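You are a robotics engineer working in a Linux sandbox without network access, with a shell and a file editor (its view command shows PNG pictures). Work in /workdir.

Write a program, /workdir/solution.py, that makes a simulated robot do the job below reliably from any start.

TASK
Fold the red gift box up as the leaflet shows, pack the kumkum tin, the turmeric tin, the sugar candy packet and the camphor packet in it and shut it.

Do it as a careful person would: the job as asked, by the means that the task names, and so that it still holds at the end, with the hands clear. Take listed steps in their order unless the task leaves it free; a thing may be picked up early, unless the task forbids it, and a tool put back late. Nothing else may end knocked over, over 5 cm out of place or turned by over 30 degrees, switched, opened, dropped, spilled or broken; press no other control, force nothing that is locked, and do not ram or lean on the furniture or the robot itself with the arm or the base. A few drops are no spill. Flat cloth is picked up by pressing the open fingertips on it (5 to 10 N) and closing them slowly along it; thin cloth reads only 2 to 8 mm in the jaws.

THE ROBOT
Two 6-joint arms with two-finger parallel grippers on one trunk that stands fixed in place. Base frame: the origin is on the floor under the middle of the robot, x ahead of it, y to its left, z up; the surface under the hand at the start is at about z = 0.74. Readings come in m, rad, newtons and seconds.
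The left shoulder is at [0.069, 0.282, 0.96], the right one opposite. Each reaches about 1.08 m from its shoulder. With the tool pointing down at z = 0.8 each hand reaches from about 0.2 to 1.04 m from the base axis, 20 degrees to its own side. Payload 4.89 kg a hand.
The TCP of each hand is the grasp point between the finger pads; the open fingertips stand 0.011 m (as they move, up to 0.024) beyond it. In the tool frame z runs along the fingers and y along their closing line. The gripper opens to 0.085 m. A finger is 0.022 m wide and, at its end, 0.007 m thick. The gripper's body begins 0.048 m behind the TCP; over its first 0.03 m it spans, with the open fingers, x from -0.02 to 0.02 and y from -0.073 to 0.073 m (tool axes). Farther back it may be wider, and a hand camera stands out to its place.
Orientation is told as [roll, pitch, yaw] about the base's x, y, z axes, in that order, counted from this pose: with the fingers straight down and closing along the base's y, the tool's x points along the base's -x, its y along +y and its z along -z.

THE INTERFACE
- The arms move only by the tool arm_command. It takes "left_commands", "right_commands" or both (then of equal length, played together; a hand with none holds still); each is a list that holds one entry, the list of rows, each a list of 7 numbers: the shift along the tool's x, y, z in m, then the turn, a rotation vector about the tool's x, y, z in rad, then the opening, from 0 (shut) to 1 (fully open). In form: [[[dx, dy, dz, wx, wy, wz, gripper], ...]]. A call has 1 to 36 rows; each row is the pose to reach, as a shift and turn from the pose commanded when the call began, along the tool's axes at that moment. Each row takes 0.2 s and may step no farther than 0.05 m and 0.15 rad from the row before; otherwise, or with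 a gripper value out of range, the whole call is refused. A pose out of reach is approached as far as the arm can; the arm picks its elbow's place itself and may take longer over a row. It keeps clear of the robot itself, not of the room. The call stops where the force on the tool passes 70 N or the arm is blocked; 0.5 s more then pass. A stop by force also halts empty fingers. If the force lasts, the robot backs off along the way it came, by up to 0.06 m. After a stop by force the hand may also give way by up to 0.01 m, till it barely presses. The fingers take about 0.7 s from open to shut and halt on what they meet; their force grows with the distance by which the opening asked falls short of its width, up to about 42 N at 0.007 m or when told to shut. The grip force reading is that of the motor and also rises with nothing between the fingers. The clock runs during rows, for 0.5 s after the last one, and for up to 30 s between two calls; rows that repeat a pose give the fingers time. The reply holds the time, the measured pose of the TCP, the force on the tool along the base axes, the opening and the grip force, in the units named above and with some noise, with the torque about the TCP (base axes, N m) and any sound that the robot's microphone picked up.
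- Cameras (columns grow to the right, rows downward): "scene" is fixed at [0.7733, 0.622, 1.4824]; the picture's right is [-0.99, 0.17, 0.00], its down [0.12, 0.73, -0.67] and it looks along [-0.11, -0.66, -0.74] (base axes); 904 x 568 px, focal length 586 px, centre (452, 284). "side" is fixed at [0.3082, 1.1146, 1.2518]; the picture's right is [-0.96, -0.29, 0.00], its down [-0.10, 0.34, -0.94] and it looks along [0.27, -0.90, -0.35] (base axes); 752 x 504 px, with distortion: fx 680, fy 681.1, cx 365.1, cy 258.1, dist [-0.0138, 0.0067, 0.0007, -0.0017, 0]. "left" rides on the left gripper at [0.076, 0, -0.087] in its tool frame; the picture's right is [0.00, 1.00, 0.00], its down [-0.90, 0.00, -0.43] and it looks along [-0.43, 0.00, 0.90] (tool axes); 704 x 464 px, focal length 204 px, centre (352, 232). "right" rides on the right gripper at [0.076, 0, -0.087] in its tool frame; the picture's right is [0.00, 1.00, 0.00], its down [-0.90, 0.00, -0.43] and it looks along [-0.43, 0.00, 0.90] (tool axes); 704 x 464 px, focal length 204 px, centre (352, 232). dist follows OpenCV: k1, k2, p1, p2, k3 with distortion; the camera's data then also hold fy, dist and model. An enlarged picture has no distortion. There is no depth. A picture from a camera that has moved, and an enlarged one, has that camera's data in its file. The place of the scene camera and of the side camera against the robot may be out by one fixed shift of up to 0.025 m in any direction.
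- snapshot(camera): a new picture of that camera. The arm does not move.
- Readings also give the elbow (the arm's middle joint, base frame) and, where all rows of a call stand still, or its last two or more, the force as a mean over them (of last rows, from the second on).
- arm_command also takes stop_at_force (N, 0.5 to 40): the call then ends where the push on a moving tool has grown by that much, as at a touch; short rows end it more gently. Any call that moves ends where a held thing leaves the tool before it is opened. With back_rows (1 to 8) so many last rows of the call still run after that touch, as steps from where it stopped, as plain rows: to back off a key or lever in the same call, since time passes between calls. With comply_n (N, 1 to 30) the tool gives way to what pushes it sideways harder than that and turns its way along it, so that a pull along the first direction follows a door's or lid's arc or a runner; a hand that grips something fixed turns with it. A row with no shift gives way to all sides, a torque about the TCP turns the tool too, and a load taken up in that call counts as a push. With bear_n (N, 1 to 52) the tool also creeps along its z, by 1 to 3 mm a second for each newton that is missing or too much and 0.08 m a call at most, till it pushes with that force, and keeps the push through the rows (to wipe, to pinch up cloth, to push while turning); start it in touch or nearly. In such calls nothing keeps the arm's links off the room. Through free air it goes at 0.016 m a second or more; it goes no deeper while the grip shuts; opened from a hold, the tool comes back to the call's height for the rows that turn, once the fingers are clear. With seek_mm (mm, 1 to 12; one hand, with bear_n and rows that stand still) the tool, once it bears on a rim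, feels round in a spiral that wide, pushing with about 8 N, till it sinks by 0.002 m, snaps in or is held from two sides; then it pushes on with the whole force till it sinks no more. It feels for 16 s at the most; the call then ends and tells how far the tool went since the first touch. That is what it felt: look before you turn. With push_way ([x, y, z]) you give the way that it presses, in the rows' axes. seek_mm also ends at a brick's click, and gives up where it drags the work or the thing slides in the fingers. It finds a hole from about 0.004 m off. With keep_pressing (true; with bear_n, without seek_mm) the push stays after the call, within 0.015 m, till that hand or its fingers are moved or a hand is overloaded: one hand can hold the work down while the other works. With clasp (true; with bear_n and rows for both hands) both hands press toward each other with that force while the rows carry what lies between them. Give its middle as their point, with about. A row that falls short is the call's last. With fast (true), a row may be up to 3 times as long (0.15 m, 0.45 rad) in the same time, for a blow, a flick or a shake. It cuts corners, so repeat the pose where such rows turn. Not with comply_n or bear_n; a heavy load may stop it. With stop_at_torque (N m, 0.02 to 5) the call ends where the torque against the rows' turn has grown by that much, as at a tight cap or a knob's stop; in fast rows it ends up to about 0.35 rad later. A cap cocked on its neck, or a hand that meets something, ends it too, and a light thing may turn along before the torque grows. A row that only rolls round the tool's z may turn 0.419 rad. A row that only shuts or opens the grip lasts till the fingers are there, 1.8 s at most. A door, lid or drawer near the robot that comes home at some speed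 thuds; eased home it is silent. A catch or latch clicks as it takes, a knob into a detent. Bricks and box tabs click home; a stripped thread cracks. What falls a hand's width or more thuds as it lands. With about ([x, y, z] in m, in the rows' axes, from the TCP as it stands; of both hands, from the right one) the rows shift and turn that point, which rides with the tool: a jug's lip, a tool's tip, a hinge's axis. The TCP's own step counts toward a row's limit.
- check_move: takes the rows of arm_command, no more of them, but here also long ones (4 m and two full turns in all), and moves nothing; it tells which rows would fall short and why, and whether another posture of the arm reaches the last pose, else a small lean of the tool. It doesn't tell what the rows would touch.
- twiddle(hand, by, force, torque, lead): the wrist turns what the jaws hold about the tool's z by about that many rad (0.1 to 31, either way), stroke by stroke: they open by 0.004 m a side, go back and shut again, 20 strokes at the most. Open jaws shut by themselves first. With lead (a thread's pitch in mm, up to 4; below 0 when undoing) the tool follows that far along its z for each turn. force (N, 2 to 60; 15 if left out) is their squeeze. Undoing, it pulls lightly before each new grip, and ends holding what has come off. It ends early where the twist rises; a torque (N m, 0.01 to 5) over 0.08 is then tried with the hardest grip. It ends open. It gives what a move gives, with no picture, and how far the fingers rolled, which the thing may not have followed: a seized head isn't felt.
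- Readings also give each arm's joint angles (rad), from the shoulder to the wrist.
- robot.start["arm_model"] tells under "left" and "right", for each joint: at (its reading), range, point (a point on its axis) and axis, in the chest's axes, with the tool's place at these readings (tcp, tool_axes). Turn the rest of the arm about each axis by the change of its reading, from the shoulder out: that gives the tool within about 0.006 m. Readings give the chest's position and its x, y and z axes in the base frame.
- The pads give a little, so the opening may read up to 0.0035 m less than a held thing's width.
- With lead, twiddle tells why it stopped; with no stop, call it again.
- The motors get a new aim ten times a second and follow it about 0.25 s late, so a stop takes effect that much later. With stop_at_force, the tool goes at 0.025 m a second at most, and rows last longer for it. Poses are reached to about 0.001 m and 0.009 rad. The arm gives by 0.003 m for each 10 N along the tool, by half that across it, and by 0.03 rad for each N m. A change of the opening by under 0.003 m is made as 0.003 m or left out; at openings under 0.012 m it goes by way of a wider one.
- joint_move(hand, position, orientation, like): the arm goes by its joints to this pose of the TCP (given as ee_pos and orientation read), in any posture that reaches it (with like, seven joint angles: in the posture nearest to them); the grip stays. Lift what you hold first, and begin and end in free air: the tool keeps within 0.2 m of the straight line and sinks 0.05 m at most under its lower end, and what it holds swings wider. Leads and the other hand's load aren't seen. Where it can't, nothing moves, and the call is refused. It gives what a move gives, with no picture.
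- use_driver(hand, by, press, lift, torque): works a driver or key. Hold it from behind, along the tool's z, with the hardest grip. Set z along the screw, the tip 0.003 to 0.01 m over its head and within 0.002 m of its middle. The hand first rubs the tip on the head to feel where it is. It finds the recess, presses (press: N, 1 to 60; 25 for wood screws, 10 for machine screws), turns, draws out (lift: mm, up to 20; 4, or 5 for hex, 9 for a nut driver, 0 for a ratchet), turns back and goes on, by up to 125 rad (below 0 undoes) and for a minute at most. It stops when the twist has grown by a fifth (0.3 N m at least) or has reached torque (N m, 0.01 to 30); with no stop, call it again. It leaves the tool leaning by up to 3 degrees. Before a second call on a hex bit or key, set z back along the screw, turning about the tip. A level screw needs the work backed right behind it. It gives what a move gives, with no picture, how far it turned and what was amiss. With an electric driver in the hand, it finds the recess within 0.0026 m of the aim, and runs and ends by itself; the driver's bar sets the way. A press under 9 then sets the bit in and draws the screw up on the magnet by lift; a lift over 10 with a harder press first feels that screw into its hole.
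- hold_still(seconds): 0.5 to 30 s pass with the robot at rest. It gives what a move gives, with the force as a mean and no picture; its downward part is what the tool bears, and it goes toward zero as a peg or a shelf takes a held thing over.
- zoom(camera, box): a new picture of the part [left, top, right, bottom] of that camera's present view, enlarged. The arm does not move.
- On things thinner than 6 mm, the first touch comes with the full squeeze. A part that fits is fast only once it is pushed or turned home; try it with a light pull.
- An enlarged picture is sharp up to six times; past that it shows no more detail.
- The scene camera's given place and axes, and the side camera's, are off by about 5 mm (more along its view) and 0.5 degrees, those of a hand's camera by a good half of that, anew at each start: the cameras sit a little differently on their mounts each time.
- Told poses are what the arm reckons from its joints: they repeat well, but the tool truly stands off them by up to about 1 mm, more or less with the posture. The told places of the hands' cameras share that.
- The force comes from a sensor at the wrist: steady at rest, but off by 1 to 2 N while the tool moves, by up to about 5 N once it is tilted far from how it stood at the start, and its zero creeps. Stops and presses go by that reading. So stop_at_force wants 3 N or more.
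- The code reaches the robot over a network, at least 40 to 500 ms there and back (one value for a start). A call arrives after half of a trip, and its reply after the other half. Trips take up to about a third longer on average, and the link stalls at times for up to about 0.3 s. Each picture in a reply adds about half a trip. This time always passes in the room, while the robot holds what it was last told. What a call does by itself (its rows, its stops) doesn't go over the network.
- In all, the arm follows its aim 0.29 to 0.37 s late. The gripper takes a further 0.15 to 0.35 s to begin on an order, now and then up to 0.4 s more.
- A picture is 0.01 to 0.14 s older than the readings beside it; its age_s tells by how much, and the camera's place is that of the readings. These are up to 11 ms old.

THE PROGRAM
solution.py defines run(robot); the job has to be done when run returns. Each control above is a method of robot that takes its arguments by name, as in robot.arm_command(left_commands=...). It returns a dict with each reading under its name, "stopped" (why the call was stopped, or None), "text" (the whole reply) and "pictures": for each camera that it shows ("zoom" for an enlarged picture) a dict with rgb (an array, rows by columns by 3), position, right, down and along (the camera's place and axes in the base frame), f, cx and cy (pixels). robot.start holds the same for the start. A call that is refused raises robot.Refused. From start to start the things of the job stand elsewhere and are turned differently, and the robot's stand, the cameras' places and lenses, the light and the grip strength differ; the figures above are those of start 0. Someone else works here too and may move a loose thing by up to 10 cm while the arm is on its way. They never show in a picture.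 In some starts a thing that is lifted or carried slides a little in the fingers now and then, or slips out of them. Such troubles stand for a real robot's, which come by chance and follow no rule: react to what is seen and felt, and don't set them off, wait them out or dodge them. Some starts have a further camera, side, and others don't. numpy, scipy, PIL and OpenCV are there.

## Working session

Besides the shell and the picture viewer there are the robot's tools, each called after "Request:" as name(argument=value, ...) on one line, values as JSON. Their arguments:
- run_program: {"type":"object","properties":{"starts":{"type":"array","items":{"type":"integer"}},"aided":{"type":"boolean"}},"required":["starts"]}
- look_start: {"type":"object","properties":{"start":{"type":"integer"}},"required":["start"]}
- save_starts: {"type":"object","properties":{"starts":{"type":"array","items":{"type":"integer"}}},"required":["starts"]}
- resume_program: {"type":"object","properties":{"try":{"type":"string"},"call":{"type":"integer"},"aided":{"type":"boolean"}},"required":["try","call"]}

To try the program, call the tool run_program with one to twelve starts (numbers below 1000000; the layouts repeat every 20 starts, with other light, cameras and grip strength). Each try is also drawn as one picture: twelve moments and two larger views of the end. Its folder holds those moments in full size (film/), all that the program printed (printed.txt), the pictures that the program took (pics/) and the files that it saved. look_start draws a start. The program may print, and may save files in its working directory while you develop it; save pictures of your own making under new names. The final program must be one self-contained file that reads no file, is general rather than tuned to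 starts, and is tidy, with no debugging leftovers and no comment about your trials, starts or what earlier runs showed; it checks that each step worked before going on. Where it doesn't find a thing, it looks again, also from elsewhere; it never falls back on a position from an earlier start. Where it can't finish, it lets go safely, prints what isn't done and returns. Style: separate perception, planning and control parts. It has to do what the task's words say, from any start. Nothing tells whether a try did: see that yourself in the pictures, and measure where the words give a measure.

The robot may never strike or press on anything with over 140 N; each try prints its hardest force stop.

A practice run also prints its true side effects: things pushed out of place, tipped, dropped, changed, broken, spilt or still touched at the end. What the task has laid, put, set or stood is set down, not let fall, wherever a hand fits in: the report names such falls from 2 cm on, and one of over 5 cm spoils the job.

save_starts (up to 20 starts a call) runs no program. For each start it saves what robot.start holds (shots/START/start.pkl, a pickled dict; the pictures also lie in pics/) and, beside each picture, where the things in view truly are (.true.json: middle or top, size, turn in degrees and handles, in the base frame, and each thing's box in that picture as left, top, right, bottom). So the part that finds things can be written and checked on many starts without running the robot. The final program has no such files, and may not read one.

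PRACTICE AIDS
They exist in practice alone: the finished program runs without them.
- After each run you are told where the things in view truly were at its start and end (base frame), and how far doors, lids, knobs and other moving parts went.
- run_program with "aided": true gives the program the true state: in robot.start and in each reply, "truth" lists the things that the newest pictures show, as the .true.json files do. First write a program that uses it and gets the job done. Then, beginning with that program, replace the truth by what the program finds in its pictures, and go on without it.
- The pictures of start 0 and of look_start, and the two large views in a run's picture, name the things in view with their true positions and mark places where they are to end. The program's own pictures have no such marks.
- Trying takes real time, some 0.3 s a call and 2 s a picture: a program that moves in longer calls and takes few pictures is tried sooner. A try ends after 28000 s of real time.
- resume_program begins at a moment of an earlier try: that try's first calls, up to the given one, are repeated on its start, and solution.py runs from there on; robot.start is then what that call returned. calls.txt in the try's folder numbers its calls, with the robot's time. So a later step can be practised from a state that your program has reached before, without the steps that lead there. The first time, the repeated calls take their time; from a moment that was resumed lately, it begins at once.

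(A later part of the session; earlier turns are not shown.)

Request:
run_program(starts=[7,4,19,9,12,1,2,3], aided=true)

```text
start 7: the program ran to its end; ended at 637 s after 370 calls; force stops 1, the hardest at 70 N; side effects: none; picture: runs/047_start7/film.png
truly, at the start (base frame, m): red gift box middle [0.515, -0.124, 0.741], turned -135.0 degrees; kumkum tin middle [0.736, 0.232, 0.752], turned 122.0 degrees; red gift box inside top [0.518, -0.127, 0.743], turned -135.0 degrees; turmeric tin middle [0.658, 0.36, 0.752], turned 105.0 degrees; sugar candy packet middle [0.523, -0.383, 0.752], turned 142.0 degrees; camphor packet middle [0.624, -0.425, 0.751], turned 100.0 degrees; red gift box right lid wing middle [0.56, -0.315, 0.741], turned to 0.0 degrees (shut 90.0, open 0.0); red gift box right back ear middle [0.491, -0.263, 0.741], turned to 0.0 degrees (shut 90.0, open 0.0); red gift box lid middle [0.632, -0.242, 0.741], turned to -0.0 degrees (shut 90.0, open 0.0); red gift box back wall middle [0.574, -0.184, 0.741], turned to -0.0 degrees (shut 90.0, open 0.0); red gift box left front ear middle [0.538, 0.016, 0.741], turned to -0.0 degrees (shut 90.0, open 0.0); red gift box tuck flap middle [0.687, -0.298, 0.741], turned to -0.0 degrees (shut 90.0, open 0.0); red gift box right outer wall middle [0.429, -0.209, 0.741], turned to -0.0 degrees (shut 90.0, open 0.0); red gift box right wall top middle [0.407, -0.23, 0.741], turned to 0.0 degrees (shut 90.0, open 0.0); red gift box right inner wall middle [0.385, -0.252, 0.741], turned to 0.0 degrees (shut 90.0, open 0.0); red gift box left inner wall middle [0.644, 0.004, 0.741], turned to 0.0 degrees (shut 90.0, open 0.0)
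truly, at the end (base frame, m): red gift box middle [0.531, -0.013, 0.741], turned -87.0 degrees; kumkum tin middle [0.51, -0.008, 0.755], turned 139.0 degrees; red gift box inside top [0.535, -0.013, 0.743], turned -87.0 degrees; turmeric tin middle [0.557, -0.005, 0.766], turned 112.0 degrees; sugar candy packet middle [0.532, -0.051, 0.755], turned -174.0 degrees; camphor packet middle [0.529, 0.038, 0.754], turned -175.0 degrees; red gift box right wall top middle [0.536, -0.103, 0.797], turned to 90.5 degrees (shut 90.0, open 0.0); red gift box left wall top middle [0.527, 0.077, 0.796], turned to 91.4 degrees (shut 90.0, open 0.0); red gift box right front ear middle [0.504, -0.105, 0.768], turned to 89.5 degrees (shut 90.0, open 0.0); red gift box left front ear middle [0.495, 0.075, 0.768], turned to 89.5 degrees (shut 90.0, open 0.0); red gift box right outer wall middle [0.536, -0.106, 0.769], turned to 89.5 degrees (shut 90.0, open 0.0); red gift box left outer wall middle [0.527, 0.08, 0.769], turned to 89.5 degrees (shut 90.0, open 0.0); red gift box right lid wing middle [0.535, -0.095, 0.776], turned to 88.8 degrees (shut 90.0, open 0.0); red gift box left lid wing middle [0.527, 0.069, 0.776], turned to 88.8 degrees (shut 90.0, open 0.0); red gift box right inner wall middle [0.536, -0.099, 0.769], turned to 88.8 degrees (shut 90.0, open 0.0); red gift box left inner wall middle [0.527, 0.073, 0.769], turned to 87.9 degrees (shut 90.0, open 0.0)
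truly, parts that move: red gift box right lid wing turns from 90 (shut) to 0 (open) degrees: 0 at the start, -3.9 to 157.2 on the way, 88.8 at the end; red gift box right back ear turns from 90 (shut) to 0 (open) degrees: 0 at the start, -58.6 to 156.4 on the way, 89.5 at the end; red gift box lid turns from 90 (shut) to 0 (open) degrees: -0 at the start, -7.3 to 90 on the way, 90 at the end; red gift box back wall turns from 90 (shut) to 0 (open) degrees: -0 at the start, -0 to 156.7 on the way, 90.9 at the end; red gift box left front ear turns from 90 (shut) to 0 (open) degrees: -0 at the start, -71.6 to 155.4 on the way, 89.5 at the end; red gift box tuck flap turns from 90 (shut) to 0 (open) degrees: -0 at the start, -0 to 102 on the way, 89.6 at the end; red gift box right outer wall turns from 90 (shut) to 0 (open) degrees: -0 at the start, -0 to 90.3 on the way, 89.5 at the end; red gift box right wall top turns from 90 (shut) to 0 (open) degrees: 0 at the start, 0 to 98.9 on the way, 90.5 at the end
CHEAT 185 box
CHEAT 292 packed
CHEAT 370 box
done {'rw': 88.8, 'rbe': 89.5, 'lid': 90.0, 'b': 90.9, 'lfe': 89.5, 'tuck': 89.6, 'ro': 89.5, 'rt': 90.5, 'ri': 88.8, 'li': 87.9, 'f': 89.3, 'rfe': 89.5, 'lbe': 89.5, 'lw': 88.8, 'lo': 89.5, 'lt': 91.4}

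start 4: the program ran to its end; ended at 46 s after 27 calls; force stops 0; side effects: none; picture: runs/047_start4/film.png
truly, at the start (base frame, m): red gift box middle [0.469, 0.005, 0.741], turned -150.0 degrees; kumkum tin middle [0.441, 0.202, 0.752], turned 140.0 degrees; red gift box inside top [0.471, 0.001, 0.743], turned -150.0 degrees; turmeric tin middle [0.637, 0.31, 0.752], turned -128.0 degrees; sugar candy packet middle [0.407, -0.306, 0.752], turned 128.0 degrees; camphor packet middle [0.528, -0.343, 0.751], turned -78.0 degrees; red gift box tuck flap middle [0.592, -0.207, 0.741], turned to -0.0 degrees (shut 90.0, open 0.0); red gift box lid middle [0.553, -0.139, 0.741], turned to -0.0 degrees (shut 90.0, open 0.0); red gift box right lid wing middle [0.465, -0.191, 0.741], turned to 0.0 degrees (shut 90.0, open 0.0); red gift box left lid wing middle [0.641, -0.089, 0.741], turned to 0.0 degrees (shut 90.0, open 0.0); red gift box back wall middle [0.511, -0.068, 0.741], turned to -0.0 degrees (shut 90.0, open 0.0); red gift box left front ear middle [0.527, 0.134, 0.741], turned to -0.0 degrees (shut 90.0, open 0.0); red gift box right back ear middle [0.411, -0.124, 0.741], turned to 0.0 degrees (shut 90.0, open 0.0); red gift box left back ear middle [0.61, -0.009, 0.741], turned to 0.0 degrees (shut 90.0, open 0.0); red gift box left inner wall middle [0.627, 0.096, 0.741], turned to 0.0 degrees (shut 90.0, open 0.0); red gift box left wall top middle [0.601, 0.081, 0.741], turned to 0.0 degrees (shut 90.0, open 0.0)
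truly, at the end (base frame, m): red gift box middle [0.469, 0.005, 0.741], turned -150.0 degrees; kumkum tin middle [0.395, 0.33, 0.752], turned 140.0 degrees; red gift box inside top [0.471, 0.001, 0.743], turned -150.0 degrees; turmeric tin middle [0.637, 0.31, 0.752], turned -128.0 degrees; sugar candy packet middle [0.406, -0.305, 0.752], turned 130.0 degrees; camphor packet middle [0.528, -0.343, 0.751], turned -78.0 degrees; red gift box right lid wing middle [0.465, -0.191, 0.741], turned to 0.0 degrees (shut 90.0, open 0.0); red gift box right back ear middle [0.411, -0.124, 0.741], turned to 0.0 degrees (shut 90.0, open 0.0); red gift box tuck flap middle [0.592, -0.207, 0.741], turned to -0.0 degrees (shut 90.0, open 0.0); red gift box lid middle [0.553, -0.139, 0.741], turned to -0.0 degrees (shut 90.0, open 0.0); red gift box right inner wall middle [0.311, -0.086, 0.741], turned to -0.0 degrees (shut 90.0, open 0.0); red gift box right wall top middle [0.338, -0.071, 0.741], turned to -0.0 degrees (shut 90.0, open 0.0); red gift box right outer wall middle [0.364, -0.056, 0.741], turned to -0.0 degrees (shut 90.0, open 0.0); red gift box back wall middle [0.511, -0.068, 0.741], turned to -0.0 degrees (shut 90.0, open 0.0); red gift box left front ear middle [0.527, 0.134, 0.741], turned to -0.0 degrees (shut 90.0, open 0.0); red gift box front wall middle [0.427, 0.077, 0.741], turned to 0.0 degrees (shut 90.0, open 0.0)
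truly, parts that move: red gift box tuck flap turns from 90 (shut) to 0 (open) degrees: -0 at the start, -0 to -0 on the way, -0 at the end; red gift box lid turns from 90 (shut) to 0 (open) degrees: -0 at the start, -0 to -0 on the way, -0 at the end; red gift box right lid wing turns from 90 (shut) to 0 (open) degrees: 0 at the start, 0 to 0 on the way, 0 at the end; red gift box left lid wing turns from 90 (shut) to 0 (open) degrees: 0 at the start, 0 to 0 on the way, 0 at the end; red gift box back wall turns from 90 (shut) to 0 (open) degrees: -0 at the start, -0 to -0 on the way, -0 at the end; red gift box left front ear turns from 90 (shut) to 0 (open) degrees: -0 at the start, -0 to -0 on the way, -0 at the end; red gift box right back ear turns from 90 (shut) to 0 (open) degrees: 0 at the start, 0 to 0 on the way, 0 at the end; red gift box left back ear turns from 90 (shut) to 0 (open) degrees: 0 at the start, 0 to 0 on the way, 0 at the end
SETBACK 1 lay the blank out stopped in row 3 (right hand): the held thing left the tool; the commanded pose is now the measured one

start 19: the program ran to its end; ended at 343 s after 154 calls; force stops 1, the hardest at 70 N; side effects: gift box is still touched; picture: runs/047_start19/film.png
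truly, at the start (base frame, m): red gift box middle [0.545, -0.045, 0.741], turned -82.0 degrees; kumkum tin middle [0.494, 0.258, 0.752], turned -173.0 degrees; red gift box inside top [0.549, -0.044, 0.743], turned -82.0 degrees; turmeric tin middle [0.793, 0.18, 0.752], turned -133.0 degrees; sugar candy packet middle [0.529, -0.378, 0.752], turned -49.0 degrees; camphor packet middle [0.72, -0.213, 0.751], turned 140.0 degrees; red gift box right inner wall middle [0.571, -0.225, 0.741], turned to 0.0 degrees (shut 90.0, open 0.0); red gift box right wall top middle [0.567, -0.195, 0.741], turned to 0.0 degrees (shut 90.0, open 0.0); red gift box right outer wall middle [0.562, -0.165, 0.741], turned to -0.0 degrees (shut 90.0, open 0.0); red gift box right front ear middle [0.48, -0.17, 0.741], turned to -0.0 degrees (shut 90.0, open 0.0); red gift box right back ear middle [0.643, -0.147, 0.741], turned to 0.0 degrees (shut 90.0, open 0.0); red gift box left inner wall middle [0.52, 0.135, 0.741], turned to 0.0 degrees (shut 90.0, open 0.0); red gift box front wall middle [0.462, -0.057, 0.741], turned to 0.0 degrees (shut 90.0, open 0.0); red gift box left back ear middle [0.611, 0.08, 0.741], turned to 0.0 degrees (shut 90.0, open 0.0); red gift box left lid wing middle [0.697, 0.08, 0.741], turned to 0.0 degrees (shut 90.0, open 0.0); red gift box left wall top middle [0.524, 0.105, 0.741], turned to 0.0 degrees (shut 90.0, open 0.0)
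truly, at the end (base frame, m): red gift box middle [0.525, -0.004, 0.741], turned -90.0 degrees; kumkum tin middle [0.495, 0.329, 0.752], turned -172.0 degrees; red gift box inside top [0.529, -0.004, 0.743], turned -90.0 degrees; turmeric tin middle [0.755, 0.331, 0.752], turned -133.0 degrees; sugar candy packet middle [0.529, -0.378, 0.752], turned -49.0 degrees; camphor packet middle [0.754, -0.329, 0.751], turned 141.0 degrees; red gift box right back ear middle [0.557, -0.094, 0.768], turned to 89.1 degrees (shut 90.0, open 0.0); red gift box right front ear middle [0.494, -0.096, 0.768], turned to 85.2 degrees (shut 90.0, open 0.0); red gift box front wall middle [0.469, -0.004, 0.769], turned to 90.2 degrees (shut 90.0, open 0.0); red gift box back wall middle [0.582, -0.003, 0.769], turned to 90.2 degrees (shut 90.0, open 0.0); red gift box right outer wall middle [0.525, -0.125, 0.742], turned to 1.0 degrees (shut 90.0, open 0.0); red gift box lid middle [0.581, -0.003, 0.851], turned to 0.1 degrees (shut 90.0, open 0.0); red gift box right wall top middle [0.526, -0.155, 0.742], turned to 0.0 degrees (shut 90.0, open 0.0); red gift box right lid wing middle [0.581, -0.106, 0.853], turned to 0.0 degrees (shut 90.0, open 0.0); red gift box left inner wall middle [0.525, 0.083, 0.772], turned to 108.8 degrees (shut 90.0, open 0.0); red gift box left outer wall middle [0.525, 0.09, 0.769], turned to 89.8 degrees (shut 90.0, open 0.0)
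truly, parts that move: red gift box right inner wall turns from 90 (shut) to 0 (open) degrees: 0 at the start, 0 to 0 on the way, -0 at the end; red gift box right wall top turns from 90 (shut) to 0 (open) degrees: 0 at the start, 0 to 0 on the way, 0 at the end; red gift box right outer wall turns from 90 (shut) to 0 (open) degrees: -0 at the start, -0 to 1 on the way, 1 at the end; red gift box right front ear turns from 90 (shut) to 0 (open) degrees: -0 at the start, -66.9 to 153.6 on the way, 85.2 at the end; red gift box right back ear turns from 90 (shut) to 0 (open) degrees: 0 at the start, -71.8 to 160 on the way, 89.1 at the end; red gift box left inner wall turns from 90 (shut) to 0 (open) degrees: 0 at the start, 0 to 110.5 on the way, 108.8 at the end; red gift box front wall turns from 90 (shut) to 0 (open) degrees: 0 at the start, 0 to 157.3 on the way, 90.2 at the end; red gift box left back ear turns from 90 (shut) to 0 (open) degrees: 0 at the start, -71.8 to 154.3 on the way, 89.5 at the end
SETBACK 8 fold and lock the left side the tabs didn't click

start 9: the program ran to its end; ended at 323 s after 184 calls; force stops 0; side effects: gift box is still touched; picture: runs/047_start9/film.png
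truly, at the start (base frame, m): red gift box middle [0.628, 0.026, 0.741], turned 122.0 degrees; kumkum tin middle [0.527, 0.471, 0.752], turned 159.0 degrees; red gift box inside top [0.625, 0.024, 0.743], turned 122.0 degrees; turmeric tin middle [0.779, 0.201, 0.752], turned -133.0 degrees; sugar candy packet middle [0.461, -0.217, 0.752], turned 33.0 degrees; camphor packet middle [0.743, -0.274, 0.751], turned 173.0 degrees; red gift box right inner wall middle [0.531, 0.18, 0.741], turned to 0.0 degrees (shut 90.0, open 0.0); red gift box right wall top middle [0.547, 0.154, 0.741], turned to 0.0 degrees (shut 90.0, open 0.0); red gift box right front ear middle [0.637, 0.167, 0.741], turned to -0.0 degrees (shut 90.0, open 0.0); red gift box right outer wall middle [0.564, 0.128, 0.741], turned to -0.0 degrees (shut 90.0, open 0.0); red gift box left lid wing middle [0.542, -0.15, 0.741], turned to 0.0 degrees (shut 90.0, open 0.0); red gift box right back ear middle [0.497, 0.078, 0.741], turned to 0.0 degrees (shut 90.0, open 0.0); red gift box left back ear middle [0.62, -0.115, 0.741], turned to 0.0 degrees (shut 90.0, open 0.0); red gift box tuck flap middle [0.421, -0.105, 0.741], turned to -0.0 degrees (shut 90.0, open 0.0); red gift box lid middle [0.488, -0.063, 0.741], turned to -0.0 degrees (shut 90.0, open 0.0); red gift box front wall middle [0.699, 0.071, 0.741], turned to 0.0 degrees (shut 90.0, open 0.0)
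truly, at the end (base frame, m): red gift box middle [0.533, 0.001, 0.741], turned -90.0 degrees; kumkum tin middle [0.527, 0.471, 0.752], turned 159.0 degrees; red gift box inside top [0.537, 0.001, 0.743], turned -90.0 degrees; turmeric tin middle [0.704, 0.33, 0.752], turned -133.0 degrees; sugar candy packet middle [0.446, -0.331, 0.752], turned 33.0 degrees; camphor packet middle [0.707, -0.331, 0.751], turned 177.0 degrees; red gift box right front ear middle [0.501, -0.092, 0.768], turned to 84.7 degrees (shut 90.0, open 0.0); red gift box right back ear middle [0.566, -0.092, 0.768], turned to 83.7 degrees (shut 90.0, open 0.0); red gift box front wall middle [0.476, 0.0, 0.769], turned to 89.3 degrees (shut 90.0, open 0.0); red gift box back wall middle [0.59, 0.001, 0.769], turned to 88.2 degrees (shut 90.0, open 0.0); red gift box right outer wall middle [0.533, -0.12, 0.742], turned to 0.9 degrees (shut 90.0, open 0.0); red gift box lid middle [0.593, 0.001, 0.851], turned to -0.0 degrees (shut 90.0, open 0.0); red gift box right wall top middle [0.534, -0.151, 0.742], turned to -0.0 degrees (shut 90.0, open 0.0); red gift box right lid wing middle [0.593, -0.101, 0.853], turned to 0.1 degrees (shut 90.0, open 0.0); red gift box left inner wall middle [0.532, 0.087, 0.772], turned to 108.7 degrees (shut 90.0, open 0.0); red gift box left front ear middle [0.5, 0.091, 0.768], turned to 89.5 degrees (shut 90.0, open 0.0)
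truly, parts that move: red gift box right inner wall turns from 90 (shut) to 0 (open) degrees: 0 at the start, 0 to 0 on the way, -0 at the end; red gift box right wall top turns from 90 (shut) to 0 (open) degrees: 0 at the start, 0 to 0.1 on the way, -0 at the end; red gift box right front ear turns from 90 (shut) to 0 (open) degrees: -0 at the start, -68.9 to 156.1 on the way, 84.7 at the end; red gift box right outer wall turns from 90 (shut) to 0 (open) degrees: -0 at the start, -0 to 0.9 on the way, 0.9 at the end; red gift box left lid wing turns from 90 (shut) to 0 (open) degrees: 0 at the start, 0 to 0.1 on the way, 0.1 at the end; red gift box right back ear turns from 90 (shut) to 0 (open) degrees: 0 at the start, -70 to 153.9 on the way, 83.7 at the end; red gift box left back ear turns from 90 (shut) to 0 (open) degrees: 0 at the start, -70 to 152.9 on the way, 89.5 at the end; red gift box tuck flap turns from 90 (shut) to 0 (open) degrees: -0 at the start, -0 to 3.7 on the way, 0.7 at the end
SETBACK 8 fold and lock the left side the tabs didn't click

start 12: the program ran to its end; ended at 146 s after 80 calls; force stops 0; side effects: gift box is still touched; picture: runs/047_start12/film.png
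truly, at the start (base frame, m): red gift box middle [0.714, 0.033, 0.741], turned 64.0 degrees; kumkum tin middle [0.961, 0.236, 0.752], turned -112.0 degrees; red gift box inside top [0.71, 0.035, 0.743], turned 64.0 degrees; turmeric tin middle [0.683, 0.284, 0.752], turned -8.0 degrees; sugar candy packet middle [0.879, -0.391, 0.752], turned -152.0 degrees; camphor packet middle [0.653, -0.37, 0.751], turned 19.0 degrees; red gift box right lid wing middle [0.608, 0.199, 0.741], turned to 0.0 degrees (shut 90.0, open 0.0); red gift box right back ear middle [0.69, 0.173, 0.741], turned to 0.0 degrees (shut 90.0, open 0.0); red gift box lid middle [0.564, 0.107, 0.741], turned to -0.0 degrees (shut 90.0, open 0.0); red gift box tuck flap middle [0.494, 0.142, 0.741], turned to -0.0 degrees (shut 90.0, open 0.0); red gift box back wall middle [0.638, 0.071, 0.741], turned to -0.0 degrees (shut 90.0, open 0.0); red gift box right wall top middle [0.781, 0.169, 0.741], turned to 0.0 degrees (shut 90.0, open 0.0); red gift box right inner wall middle [0.794, 0.197, 0.741], turned to 0.0 degrees (shut 90.0, open 0.0); red gift box right outer wall middle [0.767, 0.142, 0.741], turned to -0.0 degrees (shut 90.0, open 0.0); red gift box left lid wing middle [0.518, 0.016, 0.741], turned to 0.0 degrees (shut 90.0, open 0.0); red gift box right front ear middle [0.838, 0.1, 0.741], turned to -0.0 degrees (shut 90.0, open 0.0)
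truly, at the end (base frame, m): red gift box middle [0.621, -0.001, 0.741], turned -90.0 degrees; kumkum tin middle [0.855, 0.341, 0.752], turned -113.0 degrees; red gift box inside top [0.625, -0.001, 0.743], turned -90.0 degrees; turmeric tin middle [0.685, 0.391, 0.752], turned -8.0 degrees; sugar candy packet middle [0.879, -0.391, 0.752], turned -152.0 degrees; camphor packet middle [0.653, -0.37, 0.751], turned 19.0 degrees; red gift box front wall middle [0.566, -0.001, 0.769], turned to 92.3 degrees (shut 90.0, open 0.0); red gift box back wall middle [0.705, 0.0, 0.742], turned to 0.1 degrees (shut 90.0, open 0.0); red gift box left outer wall middle [0.62, 0.12, 0.742], turned to 0.7 degrees (shut 90.0, open 0.0); red gift box left front ear middle [0.55, 0.109, 0.768], turned to -36.9 degrees (shut 90.0, open 0.0); red gift box tuck flap middle [0.866, 0.001, 0.742], turned to 0.0 degrees (shut 90.0, open 0.0); red gift box right front ear middle [0.552, -0.111, 0.768], turned to -36.9 degrees (shut 90.0, open 0.0); red gift box right outer wall middle [0.622, -0.122, 0.742], turned to 0.3 degrees (shut 90.0, open 0.0); red gift box left back ear middle [0.703, 0.115, 0.742], turned to 0.4 degrees (shut 90.0, open 0.0); red gift box left wall top middle [0.62, 0.151, 0.742], turned to 0.1 degrees (shut 90.0, open 0.0); red gift box right back ear middle [0.705, -0.115, 0.742], turned to 0.6 degrees (shut 90.0, open 0.0)
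truly, parts that move: red gift box right lid wing turns from 90 (shut) to 0 (open) degrees: 0 at the start, 0 to 0 on the way, 0 at the end; red gift box right back ear turns from 90 (shut) to 0 (open) degrees: 0 at the start, 0 to 0.6 on the way, 0.6 at the end; red gift box lid turns from 90 (shut) to 0 (open) degrees: -0 at the start, -0.2 to 0.1 on the way, -0.2 at the end; red gift box tuck flap turns from 90 (shut) to 0 (open) degrees: -0 at the start, -0 to -0 on the way, 0 at the end; red gift box back wall turns from 90 (shut) to 0 (open) degrees: -0 at the start, -0.1 to 0.2 on the way, 0.1 at the end; red gift box right wall top turns from 90 (shut) to 0 (open) degrees: 0 at the start, 0 to 0.1 on the way, 0 at the end; red gift box right inner wall turns from 90 (shut) to 0 (open) degrees: 0 at the start, 0 to 0 on the way, 0 at the end; red gift box right outer wall turns from 90 (shut) to 0 (open) degrees: -0 at the start, -0 to 0.4 on the way, 0.3 at the end
SETBACK 3 lift the back wall right hand out of reach, approached as far as the arm can: row 10 (row 10: joint 3 at its end (1 is at the shoulder); short by 0.037 m and 0.017 rad)

start 1: the program ran to its end; ended at 367 s after 176 calls; force stops 0; side effects: gift box is still touched; picture: runs/047_start1/film.png
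truly, at the start (base frame, m): red gift box middle [0.602, -0.115, 0.741], turned -29.0 degrees; kumkum tin middle [0.464, 0.101, 0.752], turned 82.0 degrees; red gift box inside top [0.604, -0.112, 0.743], turned -29.0 degrees; turmeric tin middle [0.549, 0.193, 0.752], turned -101.0 degrees; sugar candy packet middle [0.689, -0.398, 0.752], turned -158.0 degrees; camphor packet middle [0.511, -0.415, 0.751], turned 54.0 degrees; red gift box left lid wing middle [0.594, 0.081, 0.741], turned to 0.0 degrees (shut 90.0, open 0.0); red gift box lid middle [0.683, 0.03, 0.741], turned to -0.0 degrees (shut 90.0, open 0.0); red gift box left back ear middle [0.542, 0.013, 0.741], turned to 0.0 degrees (shut 90.0, open 0.0); red gift box tuck flap middle [0.721, 0.099, 0.741], turned to -0.0 degrees (shut 90.0, open 0.0); red gift box back wall middle [0.643, -0.042, 0.741], turned to -0.0 degrees (shut 90.0, open 0.0); red gift box right lid wing middle [0.772, -0.019, 0.741], turned to 0.0 degrees (shut 90.0, open 0.0); red gift box left outer wall middle [0.496, -0.056, 0.741], turned to -0.0 degrees (shut 90.0, open 0.0); red gift box left wall top middle [0.469, -0.041, 0.741], turned to 0.0 degrees (shut 90.0, open 0.0); red gift box left inner wall middle [0.443, -0.027, 0.741], turned to 0.0 degrees (shut 90.0, open 0.0); red gift box right back ear middle [0.742, -0.099, 0.741], turned to 0.0 degrees (shut 90.0, open 0.0)
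truly, at the end (base frame, m): red gift box middle [0.532, 0.001, 0.741], turned -90.0 degrees; kumkum tin middle [0.464, 0.341, 0.752], turned 82.0 degrees; red gift box inside top [0.536, 0.001, 0.743], turned -90.0 degrees; turmeric tin middle [0.594, 0.33, 0.752], turned -101.0 degrees; sugar candy packet middle [0.689, -0.398, 0.752], turned -158.0 degrees; camphor packet middle [0.511, -0.415, 0.751], turned 54.0 degrees; red gift box right front ear middle [0.5, -0.09, 0.768], turned to 87.2 degrees (shut 90.0, open 0.0); red gift box right back ear middle [0.563, -0.091, 0.767], turned to 85.5 degrees (shut 90.0, open 0.0); red gift box front wall middle [0.475, 0.001, 0.769], turned to 90.0 degrees (shut 90.0, open 0.0); red gift box back wall middle [0.588, 0.001, 0.769], turned to 90.5 degrees (shut 90.0, open 0.0); red gift box right outer wall middle [0.532, -0.12, 0.742], turned to 0.9 degrees (shut 90.0, open 0.0); red gift box lid middle [0.587, 0.001, 0.851], turned to 0.1 degrees (shut 90.0, open 0.0); red gift box right wall top middle [0.531, -0.151, 0.742], turned to 0.0 degrees (shut 90.0, open 0.0); red gift box right lid wing middle [0.587, -0.101, 0.853], turned to 0.0 degrees (shut 90.0, open 0.0); red gift box left inner wall middle [0.532, 0.087, 0.772], turned to 108.9 degrees (shut 90.0, open 0.0); red gift box left front ear middle [0.501, 0.091, 0.768], turned to 89.5 degrees (shut 90.0, open 0.0)
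truly, parts that move: red gift box left lid wing turns from 90 (shut) to 0 (open) degrees: 0 at the start, 0 to 0.1 on the way, 0 at the end; red gift box lid turns from 90 (shut) to 0 (open) degrees: -0 at the start, -9.2 to 12.2 on the way, 0.1 at the end; red gift box left back ear turns from 90 (shut) to 0 (open) degrees: 0 at the start, -71.8 to 154.1 on the way, 89.5 at the end; red gift box tuck flap turns from 90 (shut) to 0 (open) degrees: -0 at the start, -0 to 3.6 on the way, 0.8 at the end; red gift box back wall turns from 90 (shut) to 0 (open) degrees: -0 at the start, -0 to 160.4 on the way, 90.5 at the end; red gift box right lid wing turns from 90 (shut) to 0 (open) degrees: 0 at the start, 0 to 0.1 on the way, 0 at the end; red gift box left outer wall turns from 90 (shut) to 0 (open) degrees: -0 at the start, -0.2 to 90.2 on the way, 89.8 at the end; red gift box left wall top turns from 90 (shut) to 0 (open) degrees: 0 at the start, 0 to 98.6 on the way, 69.5 at the end
SETBACK 8 fold and lock the left side the tabs didn't click

start 2: the program ran to its end; ended at 275 s after 143 calls; force stops 0; side effects: gift box is still touched; picture: runs/047_start2/film.png
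truly, at the start (base frame, m): red gift box middle [0.53, 0.025, 0.741], turned -107.0 degrees; kumkum tin middle [0.506, 0.32, 0.752], turned -39.0 degrees; red gift box inside top [0.534, 0.024, 0.743], turned -107.0 degrees; turmeric tin middle [0.809, 0.155, 0.752], turned 91.0 degrees; sugar candy packet middle [0.582, -0.348, 0.752], turned 104.0 degrees; camphor packet middle [0.655, -0.213, 0.751], turned 29.0 degrees; red gift box right inner wall middle [0.479, -0.149, 0.741], turned to 0.0 degrees (shut 90.0, open 0.0); red gift box left inner wall middle [0.582, 0.2, 0.741], turned to 0.0 degrees (shut 90.0, open 0.0); red gift box right wall top middle [0.487, -0.12, 0.741], turned to 0.0 degrees (shut 90.0, open 0.0); red gift box left wall top middle [0.574, 0.171, 0.741], turned to 0.0 degrees (shut 90.0, open 0.0); red gift box left outer wall middle [0.565, 0.141, 0.741], turned to -0.0 degrees (shut 90.0, open 0.0); red gift box right outer wall middle [0.496, -0.091, 0.741], turned to -0.0 degrees (shut 90.0, open 0.0); red gift box right back ear middle [0.577, -0.108, 0.741], turned to 0.0 degrees (shut 90.0, open 0.0); red gift box left front ear middle [0.484, 0.159, 0.741], turned to -0.0 degrees (shut 90.0, open 0.0); red gift box left back ear middle [0.642, 0.112, 0.741], turned to 0.0 degrees (shut 90.0, open 0.0); red gift box right lid wing middle [0.662, -0.12, 0.741], turned to 0.0 degrees (shut 90.0, open 0.0)
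truly, at the end (base frame, m): red gift box middle [0.519, -0.002, 0.741], turned -89.0 degrees; kumkum tin middle [0.506, 0.32, 0.752], turned -39.0 degrees; red gift box inside top [0.523, -0.002, 0.743], turned -89.0 degrees; turmeric tin middle [0.755, 0.33, 0.752], turned 90.0 degrees; sugar candy packet middle [0.582, -0.348, 0.752], turned 104.0 degrees; camphor packet middle [0.705, -0.331, 0.751], turned 29.0 degrees; red gift box right front ear middle [0.489, -0.095, 0.768], turned to 85.1 degrees (shut 90.0, open 0.0); red gift box right back ear middle [0.554, -0.093, 0.768], turned to 85.0 degrees (shut 90.0, open 0.0); red gift box front wall middle [0.462, -0.003, 0.769], turned to 88.8 degrees (shut 90.0, open 0.0); red gift box back wall middle [0.576, -0.001, 0.769], turned to 88.9 degrees (shut 90.0, open 0.0); red gift box right outer wall middle [0.522, -0.123, 0.742], turned to 0.9 degrees (shut 90.0, open 0.0); red gift box lid middle [0.578, -0.001, 0.851], turned to 0.1 degrees (shut 90.0, open 0.0); red gift box right wall top middle [0.523, -0.154, 0.742], turned to -0.0 degrees (shut 90.0, open 0.0); red gift box right lid wing middle [0.58, -0.103, 0.853], turned to 0.0 degrees (shut 90.0, open 0.0); red gift box left inner wall middle [0.517, 0.084, 0.772], turned to 109.0 degrees (shut 90.0, open 0.0); red gift box left outer wall middle [0.517, 0.092, 0.769], turned to 89.8 degrees (shut 90.0, open 0.0)
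truly, parts that move: red gift box right inner wall turns from 90 (shut) to 0 (open) degrees: 0 at the start, 0 to 0 on the way, -0 at the end; red gift box left inner wall turns from 90 (shut) to 0 (open) degrees: 0 at the start, 0 to 110.3 on the way, 109 at the end; red gift box right wall top turns from 90 (shut) to 0 (open) degrees: 0 at the start, 0 to 0 on the way, -0 at the end; red gift box left wall top turns from 90 (shut) to 0 (open) degrees: 0 at the start, 0 to 98.9 on the way, 69.5 at the end; red gift box left outer wall turns from 90 (shut) to 0 (open) degrees: -0 at the start, -0.1 to 90.1 on the way, 89.8 at the end; red gift box right outer wall turns from 90 (shut) to 0 (open) degrees: -0 at the start, -0 to 0.9 on the way, 0.9 at the end; red gift box right back ear turns from 90 (shut) to 0 (open) degrees: 0 at the start, -64.2 to 156.5 on the way, 85 at the end; red gift box left front ear turns from 90 (shut) to 0 (open) degrees: -0 at the start, -70.1 to 156 on the way, 89.5 at the end
SETBACK 8 fold and lock the left side the tabs didn't click

start 3: the program ran to its end; ended at 319 s after 172 calls; force stops 0; side effects: gift box is still touched; picture: runs/047_start3/film.png
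truly, at the start (base frame, m): red gift box middle [0.614, 0.017, 0.741], turned -111.0 degrees; kumkum tin middle [0.712, 0.276, 0.752], turned 1.0 degrees; red gift box inside top [0.617, 0.015, 0.743], turned -111.0 degrees; turmeric tin middle [0.918, 0.048, 0.752], turned 50.0 degrees; sugar candy packet middle [0.563, -0.407, 0.752], turned -74.0 degrees; camphor packet middle [0.754, -0.226, 0.751], turned 100.0 degrees; red gift box right inner wall middle [0.547, -0.153, 0.741], turned to 0.0 degrees (shut 90.0, open 0.0); red gift box left front ear middle [0.579, 0.154, 0.741], turned to -0.0 degrees (shut 90.0, open 0.0); red gift box right wall top middle [0.558, -0.125, 0.741], turned to 0.0 degrees (shut 90.0, open 0.0); red gift box left inner wall middle [0.68, 0.186, 0.741], turned to 0.0 degrees (shut 90.0, open 0.0); red gift box right outer wall middle [0.569, -0.096, 0.741], turned to -0.0 degrees (shut 90.0, open 0.0); red gift box left wall top middle [0.669, 0.158, 0.741], turned to 0.0 degrees (shut 90.0, open 0.0); red gift box left outer wall middle [0.658, 0.129, 0.741], turned to -0.0 degrees (shut 90.0, open 0.0); red gift box right front ear middle [0.495, -0.06, 0.741], turned to -0.0 degrees (shut 90.0, open 0.0); red gift box right back ear middle [0.649, -0.12, 0.741], turned to 0.0 degrees (shut 90.0, open 0.0); red gift box front wall middle [0.536, 0.047, 0.741], turned to 0.0 degrees (shut 90.0, open 0.0)
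truly, at the end (base frame, m): red gift box middle [0.57, -0.003, 0.741], turned -89.0 degrees; kumkum tin middle [0.744, 0.33, 0.752], turned 2.0 degrees; red gift box inside top [0.574, -0.003, 0.743], turned -89.0 degrees; turmeric tin middle [0.803, 0.441, 0.752], turned 51.0 degrees; sugar candy packet middle [0.563, -0.407, 0.752], turned -74.0 degrees; camphor packet middle [0.753, -0.331, 0.751], turned 100.0 degrees; red gift box left inner wall middle [0.569, 0.083, 0.769], turned to 86.7 degrees (shut 90.0, open 0.0); red gift box left outer wall middle [0.568, 0.091, 0.769], turned to 89.5 degrees (shut 90.0, open 0.0); red gift box left front ear middle [0.537, 0.087, 0.768], turned to 89.5 degrees (shut 90.0, open 0.0); red gift box left wall top middle [0.569, 0.087, 0.796], turned to 92.6 degrees (shut 90.0, open 0.0); red gift box left back ear middle [0.601, 0.088, 0.768], turned to 89.5 degrees (shut 90.0, open 0.0); red gift box front wall middle [0.513, -0.004, 0.769], turned to 89.4 degrees (shut 90.0, open 0.0); red gift box back wall middle [0.627, -0.002, 0.769], turned to 88.7 degrees (shut 90.0, open 0.0); red gift box lid middle [0.629, -0.002, 0.851], turned to 0.1 degrees (shut 90.0, open 0.0); red gift box left lid wing middle [0.627, 0.1, 0.853], turned to 0.0 degrees (shut 90.0, open 0.0); red gift box right inner wall middle [0.571, -0.089, 0.772], turned to 108.9 degrees (shut 90.0, open 0.0)
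truly, parts that move: red gift box right inner wall turns from 90 (shut) to 0 (open) degrees: 0 at the start, 0 to 109.6 on the way, 108.9 at the end; red gift box left front ear turns from 90 (shut) to 0 (open) degrees: -0 at the start, -70.3 to 155.7 on the way, 89.5 at the end; red gift box right wall top turns from 90 (shut) to 0 (open) degrees: 0 at the start, 0 to 99.1 on the way, 69.5 at the end; red gift box left inner wall turns from 90 (shut) to 0 (open) degrees: 0 at the start, 0 to 110.3 on the way, 86.7 at the end; red gift box right outer wall turns from 90 (shut) to 0 (open) degrees: -0 at the start, -0.1 to 90.4 on the way, 89.8 at the end; red gift box left wall top turns from 90 (shut) to 0 (open) degrees: 0 at the start, 0 to 99.3 on the way, 92.6 at the end; red gift box left outer wall turns from 90 (shut) to 0 (open) degrees: -0 at the start, -0.2 to 90.4 on the way, 89.5 at the end; red gift box right front ear turns from 90 (shut) to 0 (open) degrees: -0 at the start, -70.3 to 154.8 on the way, 89.5 at the end
SETBACK 9 fold and lock the right side the tabs didn't click
```

```bash
cd /workdir; for s in 19 9 1 2 3; do echo "## $s"; tail -14 runs/047_start$s/log.txt | cut -c1-190; done
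```

```text
## 19
  [141] move 308s l:[-216.5   16.3    1.1] e3.1 F[-1.9 -2.6  8.9] w43.9/1 
  [142] move 309s l:[-206.1   16.2    1.2] e1.3 F[-4.5 -0.3  2.7] w43.7/0 
  [143] move 312s l:[-202.   16.   32.] e1.4 F[-6.8 -1.5  1.6] w43.7/0 li=9 lt=10 lo=6
  [144] move 314s l:[-204.2  -32.7    8.4] e1.0 F[-1.3 -2.2  0.1] w43.7/1 li=7 lt=7 lo=9
  [145] move 322s l:[-98.6  -4.3  93.8] e0.6 F[-0.8 -0.4  0.8] w52.4/0 li=3 lt=4 lo=88 lfe=89
  [147] move 328s l:[-70.8  -4.   20.7] e1.9 F[ 1.  -1.3  5.2] w24.4/3 li=59 lbe=90 lt=99 lo=90
  [148] move 331s l:[-85.4  -3.8  18.9] e4.9 F[-4.  -4.4 12.2] w19.6/42 li=83 lt=83 lo=89
  [149] move 333s l:[-89.9  -4.   20.7] e3.4 F[-1.4 -1.3 -7.2] w9.6/26 red(525,-4,742,-90,1) li=110 lt=70 lo=90
  [150] move 337s l:[-87.9  -4.4  64.8] e0.4 F[-0.4 -0.7  0. ] w0.0/33 red(525,-4,741,-90,0) li=109
  [151] move 339s l:[-87.5  -4.6  61.3] e10.3 F[-1.7 -6.5 24.8] w0.0/35 
  [152] move 340s l:[-89.5  -4.4  89.5] e0.8 F[-0.4 -0.4 -0.2] w0.0/33 ro=1
  [153] move 343s l:[-200.   -45.1  169.9] e0.2 F[-0.7 -0.9  0.1] w0.0/33 
  [154] box 0.94 l err [-3.5  0.1] 0.6 lo=89(90) f=98(90) b=87(90) lid=5(0) (0.1s)
SETBACK the tabs didn't click
## 9
  [172] move 296s l:[-216.6   16.1    0.9] e2.9 F[-0.6 -0.9  9.5] w44.3/1 
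  [173] move 297s l:[-208.7   15.9    0.9] e3.7 F[-11.4  -1.4   3.3] w43.9/0 
  [174] move 299s l:[-202.2   15.6   31. ] e1.5 F[-5.9  0.6  0.4] w44.3/0 li=9 lt=10 lo=7
  [175] move 301s l:[-204.6  -32.6    7.9] e1.0 F[-0.3  0.1 -1.1] w44.3/0 red(533,1,741,-90,0) li=6 lt=7 lo=9
  [176] move 308s l:[-98.6  -4.6  92.8] e1.5 F[0.2 0.6 1.4] w50.4/0 f=89 b=88 li=3 lt=4 lo=88 lfe=89
  [177] move 311s l:[-70.2  -3.9  20.2] e1.6 F[1.6 0.7 5. ] w24.5/3 lbe=90 li=59 lt=99 lo=90
  [178] move 314s l:[-84.9  -3.7  18.2] e4.4 F[ 0.6 -1.9 13.1] w20.2/27 li=82 lt=84 lo=89
  [179] move 316s l:[-89.5  -4.1  20.6] e3.4 F[-1.7  1.2  0. ] w9.4/14 red(533,1,742,-90,1) li=110 lt=70 lo=90
  [180] move 319s l:[-87.8  -3.9  64. ] e1.0 F[ 0.2  0.2 -0.6] w0.0/27 red(533,1,741,-90,0) li=109
  [181] move 320s l:[-87.2  -4.   60.9] e9.9 F[-2.5 -4.  24.9] w0.0/24 
  [182] move 321s l:[-89.8  -4.5  89.2] e0.9 F[ 0.1 -0.2 -0.8] w0.0/28 
  [183] move 323s l:[-199.3  -44.7  169.7] e0.8 F[-0.5 -0.4  0.1] w0.0/28 
  [184] box 0.93 l err [-0.3 -0.9] 0.3 lo=89(90) f=86(89) b=85(88) lid=5(-0) (0.1s)
SETBACK the tabs didn't click
## 1
  [162] move 332s l:[-216.9   16.2    0.7] e2.8 F[-0.8  0.4  8. ] w44.0/2 
  [163] move 334s l:[-207.    16.4    0.9] e2.1 F[-6.1  0.8  2.5] w44.0/0 
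  [164] move 336s l:[-202.3   16.4   31.7] e1.7 F[-8.1  0.5 -0.1] w44.0/0 lo=7 lt=9 li=9
  [165] move 338s l:[-205.2  -31.8    9. ] e0.7 F[-1.7 -1.4 -1.1] w44.0/1 lo=9 lt=7 li=6
  [166] move 345s l:[-99.3  -3.7  94.5] e0.6 F[-3.3  0.  -2.1] w50.9/0 red(532,0,741,-90,0) b=91 lo=87 lt=4 li=3 f=90 lfe=89
  [169] move 353s l:[-71.1  -4.1  18.4] e0.6 F[-0.6  1.1 -1.3] w24.8/1 red(532,1,741,-90,0) lbe=90 lo=89 lt=98 li=60
  [170] move 355s l:[-84.   -3.6  17.6] e4.1 F[-1.  -3.2  6.3] w23.2/36 lt=96 li=65
  [171] move 358s l:[-90.1  -3.7  21.6] e2.7 F[-2.5  0.7 -7.1] w9.1/39 red(532,1,742,-90,1) lo=90 lt=70 li=110
  [172] move 361s l:[-87.9  -4.   65.4] e0.4 F[-1.  -0.7 -0.8] w0.0/30 red(532,1,741,-90,0) li=109
  [173] move 363s l:[-87.7  -4.2  61. ] e10.0 F[-2.7 -5.9 22.5] w0.0/28 
  [174] move 364s l:[-90.   -4.2  89.9] e0.3 F[-0.7  0.5 -0.8] w0.0/30 
  [175] move 367s l:[-199.7  -45.1  169.9] e0.3 F[-1.3  0.2 -0. ] w0.0/31 
  [176] box 0.92 l err [-0.8 -0.5] -0.2 lo=90(90) f=88(90) b=87(90) lid=5(0) (0.1s)
SETBACK the tabs didn't click
## 2
  [130] move 244s l:[-216.8   16.7    1.1] e3.2 F[-0.  -0.8  6.9] w44.5/1 
  [131] move 246s l:[-208.1   16.6    1.3] e3.3 F[-9.4 -0.4  3.8] w44.2/0 
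  [132] move 248s l:[-202.9   15.8   30.8] e2.2 F[-4.6  1.3  1.9] w44.2/1 li=8 lt=8 lo=8
  [133] move 250s l:[-205.1  -32.2    8.7] e0.4 F[ 0.1 -1.9  0.5] w44.5/1 li=6 lt=7 lo=9
  [134] move 257s l:[-99.6  -3.8  94.2] e0.5 F[-0.4 -0.5  0.9] w53.1/0 li=3 lt=4 lo=87 lfe=89 b=89
  [136] move 263s l:[-70.6  -3.7  20.8] e2.0 F[2.5 0.7 3.9] w24.3/2 li=59 lt=99 lo=90 lbe=90 f=89
  [137] move 265s l:[-82.9  -3.8  17.6] e4.7 F[6.5 1.5 7.5] w23.0/25 li=67 lt=94 lo=89
  [138] move 267s l:[-89.5  -4.1  20.6] e3.4 F[ 2.4  2.5 -7.6] w9.3/25 red(519,-2,743,-89,1) li=110 lt=70 lo=90
  [139] move 270s l:[-88.5  -3.6  65.5] e0.8 F[-0.1  0.1  0.9] w0.0/18 red(519,-2,741,-89,0) li=109
  [140] move 272s l:[-87.4  -3.9  61.3] e10.3 F[-0.8 -3.4 24.6] w0.0/16 
  [141] move 273s l:[-90.4  -4.3  89.3] e0.9 F[-0.1  0.   0. ] w0.0/18 
  [142] move 275s l:[-200.6  -45.6  169.2] e1.2 F[-0.7 -0.5  0.1] w0.0/18 
  [143] box 0.91 l err [-1.   1.4] 0.3 lo=89(90) f=92(89) b=86(89) lid=4(0) (0.1s)
SETBACK the tabs didn't click
## 3
  [160] move 291s r:[217.1  15.9   1.1] e3.2 F[-0.3 -0.9  7.4] w44.4/1 
  [161] move 293s r:[208.   17.1   1.3] e3.2 F[ 7.1  0.2 -0.5] w44.4/0 
  [162] move 295s r:[202.4  16.4  31.5] e1.7 F[ 2.5 -0.3 -1.4] w44.4/0 ri=8 rt=9 ro=8
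  [163] move 296s r:[204.9 -31.7   9.7] e0.8 F[-1.6 -1.6 -2.5] w44.4/0 ri=6 rt=7 ro=10
  [164] move 303s r:[99.3 -4.  94. ] e0.2 F[-1.2 -0.2 -2. ] w50.4/0 red(570,-3,741,-89,0) ri=3 rt=4
  [165] move 306s r:[70.5 -3.9 22.1] e3.3 F[-2.8  0.9  6. ] w24.0/5 ri=58 rt=99 ro=90 rfe=90 rbe=90
  [166] move 308s r:[84.4 -3.8 19.9] e6.1 F[-3.1 -3.3 14.2] w21.2/35 ri=72 rt=91 ro=89
  [167] move 311s r:[89.9 -3.8 22.2] e2.0 F[-1.2  0.  -6.4] w9.2/41 red(570,-3,742,-89,0) ri=110 rt=71 ro=90
  [168] move 314s r:[88.6 -4.6 65.2] e0.9 F[-1.3 -0.7 -0.7] w0.0/32 red(570,-3,741,-89,0) rt=70
  [169] move 316s r:[87.8 -3.7 61.5] e10.5 F[-0.7 -2.8 23.3] w0.0/31 
  [170] move 317s r:[90.7 -4.3 90.2] e0.8 F[-0.1  0.3 -1.2] w0.0/32 
  [171] move 319s r:[200.2 -44.8 170.6] e0.7 F[ 0.1 -0.1 -0.8] w0.0/32 
  [172] box 0.87 r err [ 1.3 -1.4] -0.5 ro=91(90) f=98(89) b=85(89) lid=5(0) (0.1s)
SETBACK the tabs didn't click
```

```bash
cd /workdir; sed -n '/== 8 /,/== 10 /p' runs/047_start7/log.txt | cut -c1-190
```

```text
== 8 fold and lock the left side (call 169)
  [170] move 296s l:[-216.7   15.4   10.3] e0.7 F[-0.7 -0.1  0. ] w43.7/0 
  [171] move 298s l:[-216.4   16.2    0.9] e2.9 F[-0.8 -1.5 10.5] w44.9/2 
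  [172] move 299s l:[-208.1   16.7    1.2] e3.3 F[-10.4  -0.8   3.3] w43.7/0 red(531,-1,741,-90,0) 
  [173] move 301s l:[-202.3   16.1   30.9] e1.5 F[-4.1 -0.3  0.1] w43.9/0 li=9 lo=6 lt=10
  [174] move 303s l:[-204.8  -32.4    7.5] e1.3 F[ 0.6 -1.8 -1.1] w43.9/1 li=6 lo=9 lt=7
  [175] move 310s l:[-99.4  -4.2  94.2] e0.4 F[-0.8  0.1  0.2] w52.8/0 b=89 lfe=89 li=3 f=90 lo=88 lt=4
  [177] move 316s l:[-70.4  -4.1  19.4] e0.9 F[ 2.6 -1.   2.6] w24.7/2 li=59 lbe=90 lo=90 lt=99
  [178] move 317s l:[-83.2  -3.8  18.8] e5.6 F[ 4.  -2.7 11. ] w23.3/21 li=63 lo=89 lt=97
  [180] move 321s l:[-88.8  -4.4  20.7] e3.3 F[-2.1  1.6 -5.1] w9.1/21 red(531,-2,742,-90,0) b=88 li=108 lo=90 lt=72
  [181] move 325s l:[-86.2  -4.3  64.4] e1.9 F[-0.3 -0.9  0.1] w0.0/15 red(531,-2,741,-90,0) li=101 lt=78
  SOUND 182 heard: click, click
  [182] move 326s l:[-85.8  -4.3  59.2] e8.5 F[ 0.3 -4.3 19.9] w0.0/12 li=89 lt=92
  [183] move 327s l:[-89.   -4.2  89.4] e1.2 F[-0.5 -0.9 -0.6] w0.0/15 li=88
  [184] move 329s l:[-197.9  -45.1  169.7] e2.1 F[-1.  -0.9 -0.1] w0.0/15 red(531,-1,741,-90,0) 
  [185] box 0.97 l err [0.2 0.2] 0.2 lo=113(90) f=95(89) b=85(88) lid=5(0) (0.1s)
  CHEAT
== 9 fold and lock the right side (call 185)
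  [186] move 334s r:[199.8 -44.9 168.6] e1.4 F[-0.6  0.3 -0.3] w0.0/15 
  [187] move 338s l:[-48.4  -5.3 100.3] e0.6 F[-0.4 -0.3  0.3] w0.0/15 
  [188] move 339s r:[199.7 -45.  168.7] e1.3 F[-0.4  0.6 -0.2] w0.0/16 
  [189] box 0.92 r err [0.1 1.4] 0.0 f=89(89) b=88(88) lid=1(0) (0.0s)
  [190] move 341s l:[-48.6  -5.7  11.5] e1.0 F[0.2 0.1 0. ] w0.0/16 
  [191] move 342s l:[-48.5  -4.4   2.6] e8.1 F[-1.7 -5.1 20.8] w0.0/11 red(531,-2,741,-90,0) 
  [192] move 346s r:[216.3  16.2  10.6] e0.7 F[-0.4  0.   0.2] w43.9/0 
  [193] move 347s r:[216.6  16.8   0.9] e3.0 F[-0.3  0.   8. ] w44.4/1 
  [194] move 349s r:[208.7  16.3   0.8] e3.8 F[ 9.7 -0.2  3. ] w43.9/0 red(532,-2,741,-90,0) 
  [195] move 351s r:[202.4  16.4  31.4] e1.7 F[4.9 1.6 0.6] w44.4/1 red(532,-1,741,-90,0) ro=8 rt=8 ri=8
  [196] move 353s r:[205.6 -31.7   8.1] e1.1 F[-0.1  0.5  0. ] w44.4/0 red(532,-2,741,-90,0) ro=9 rt=7 ri=6
  [197] move 359s r:[99.9 -3.4 94.2] e1.0 F[0.2 0.4 0.4] w49.9/0 red(532,-2,741,-89,0) rt=4 ri=3
  [199] move 365s r:[71.  -3.9 19.6] e0.7 F[-3.5 -0.1  2.5] w24.7/1 red(532,-2,741,-90,0) rbe=90 ro=90 rt=99 ri=59 rfe=90
  [200] move 366s r:[83.6 -3.6 18.8] e5.4 F[-5.3 -2.  10.7] w23.3/22 ro=89 rt=97 ri=63
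  [201] move 368s r:[91.4 -3.7 21.5] e3.5 F[ 3.9  1.1 -4.7] w9.6/21 red(532,-3,742,-90,0) ro=90 rt=70 ri=110
  [202] move 372s r:[88.6 -4.  65. ] e0.6 F[-0.6  0.7 -0.2] w0.0/16 red(532,-3,741,-90,0) rt=79 ri=100
  SOUND 203 heard: click, click
  [203] move 374s r:[87.2 -3.4 58.8] e7.9 F[-0.4 -2.6 17.5] w0.0/16 rt=92 ri=89
  [204] move 374s r:[90.4 -4.2 89.8] e0.4 F[-0.4  0.  -0.1] w0.0/16 b=89
  [205] move 376s r:[199.9 -44.8 169.8] e0.3 F[ 0.  -0.1 -0.1] w0.0/15 
  [206] box 0.92 r err [-0.1  0.6] -0.0 ro=89(90) f=89(90) b=88(89) lid=2(0) (0.1s)
== 10 pack the sugar candy packet (call 206)
```

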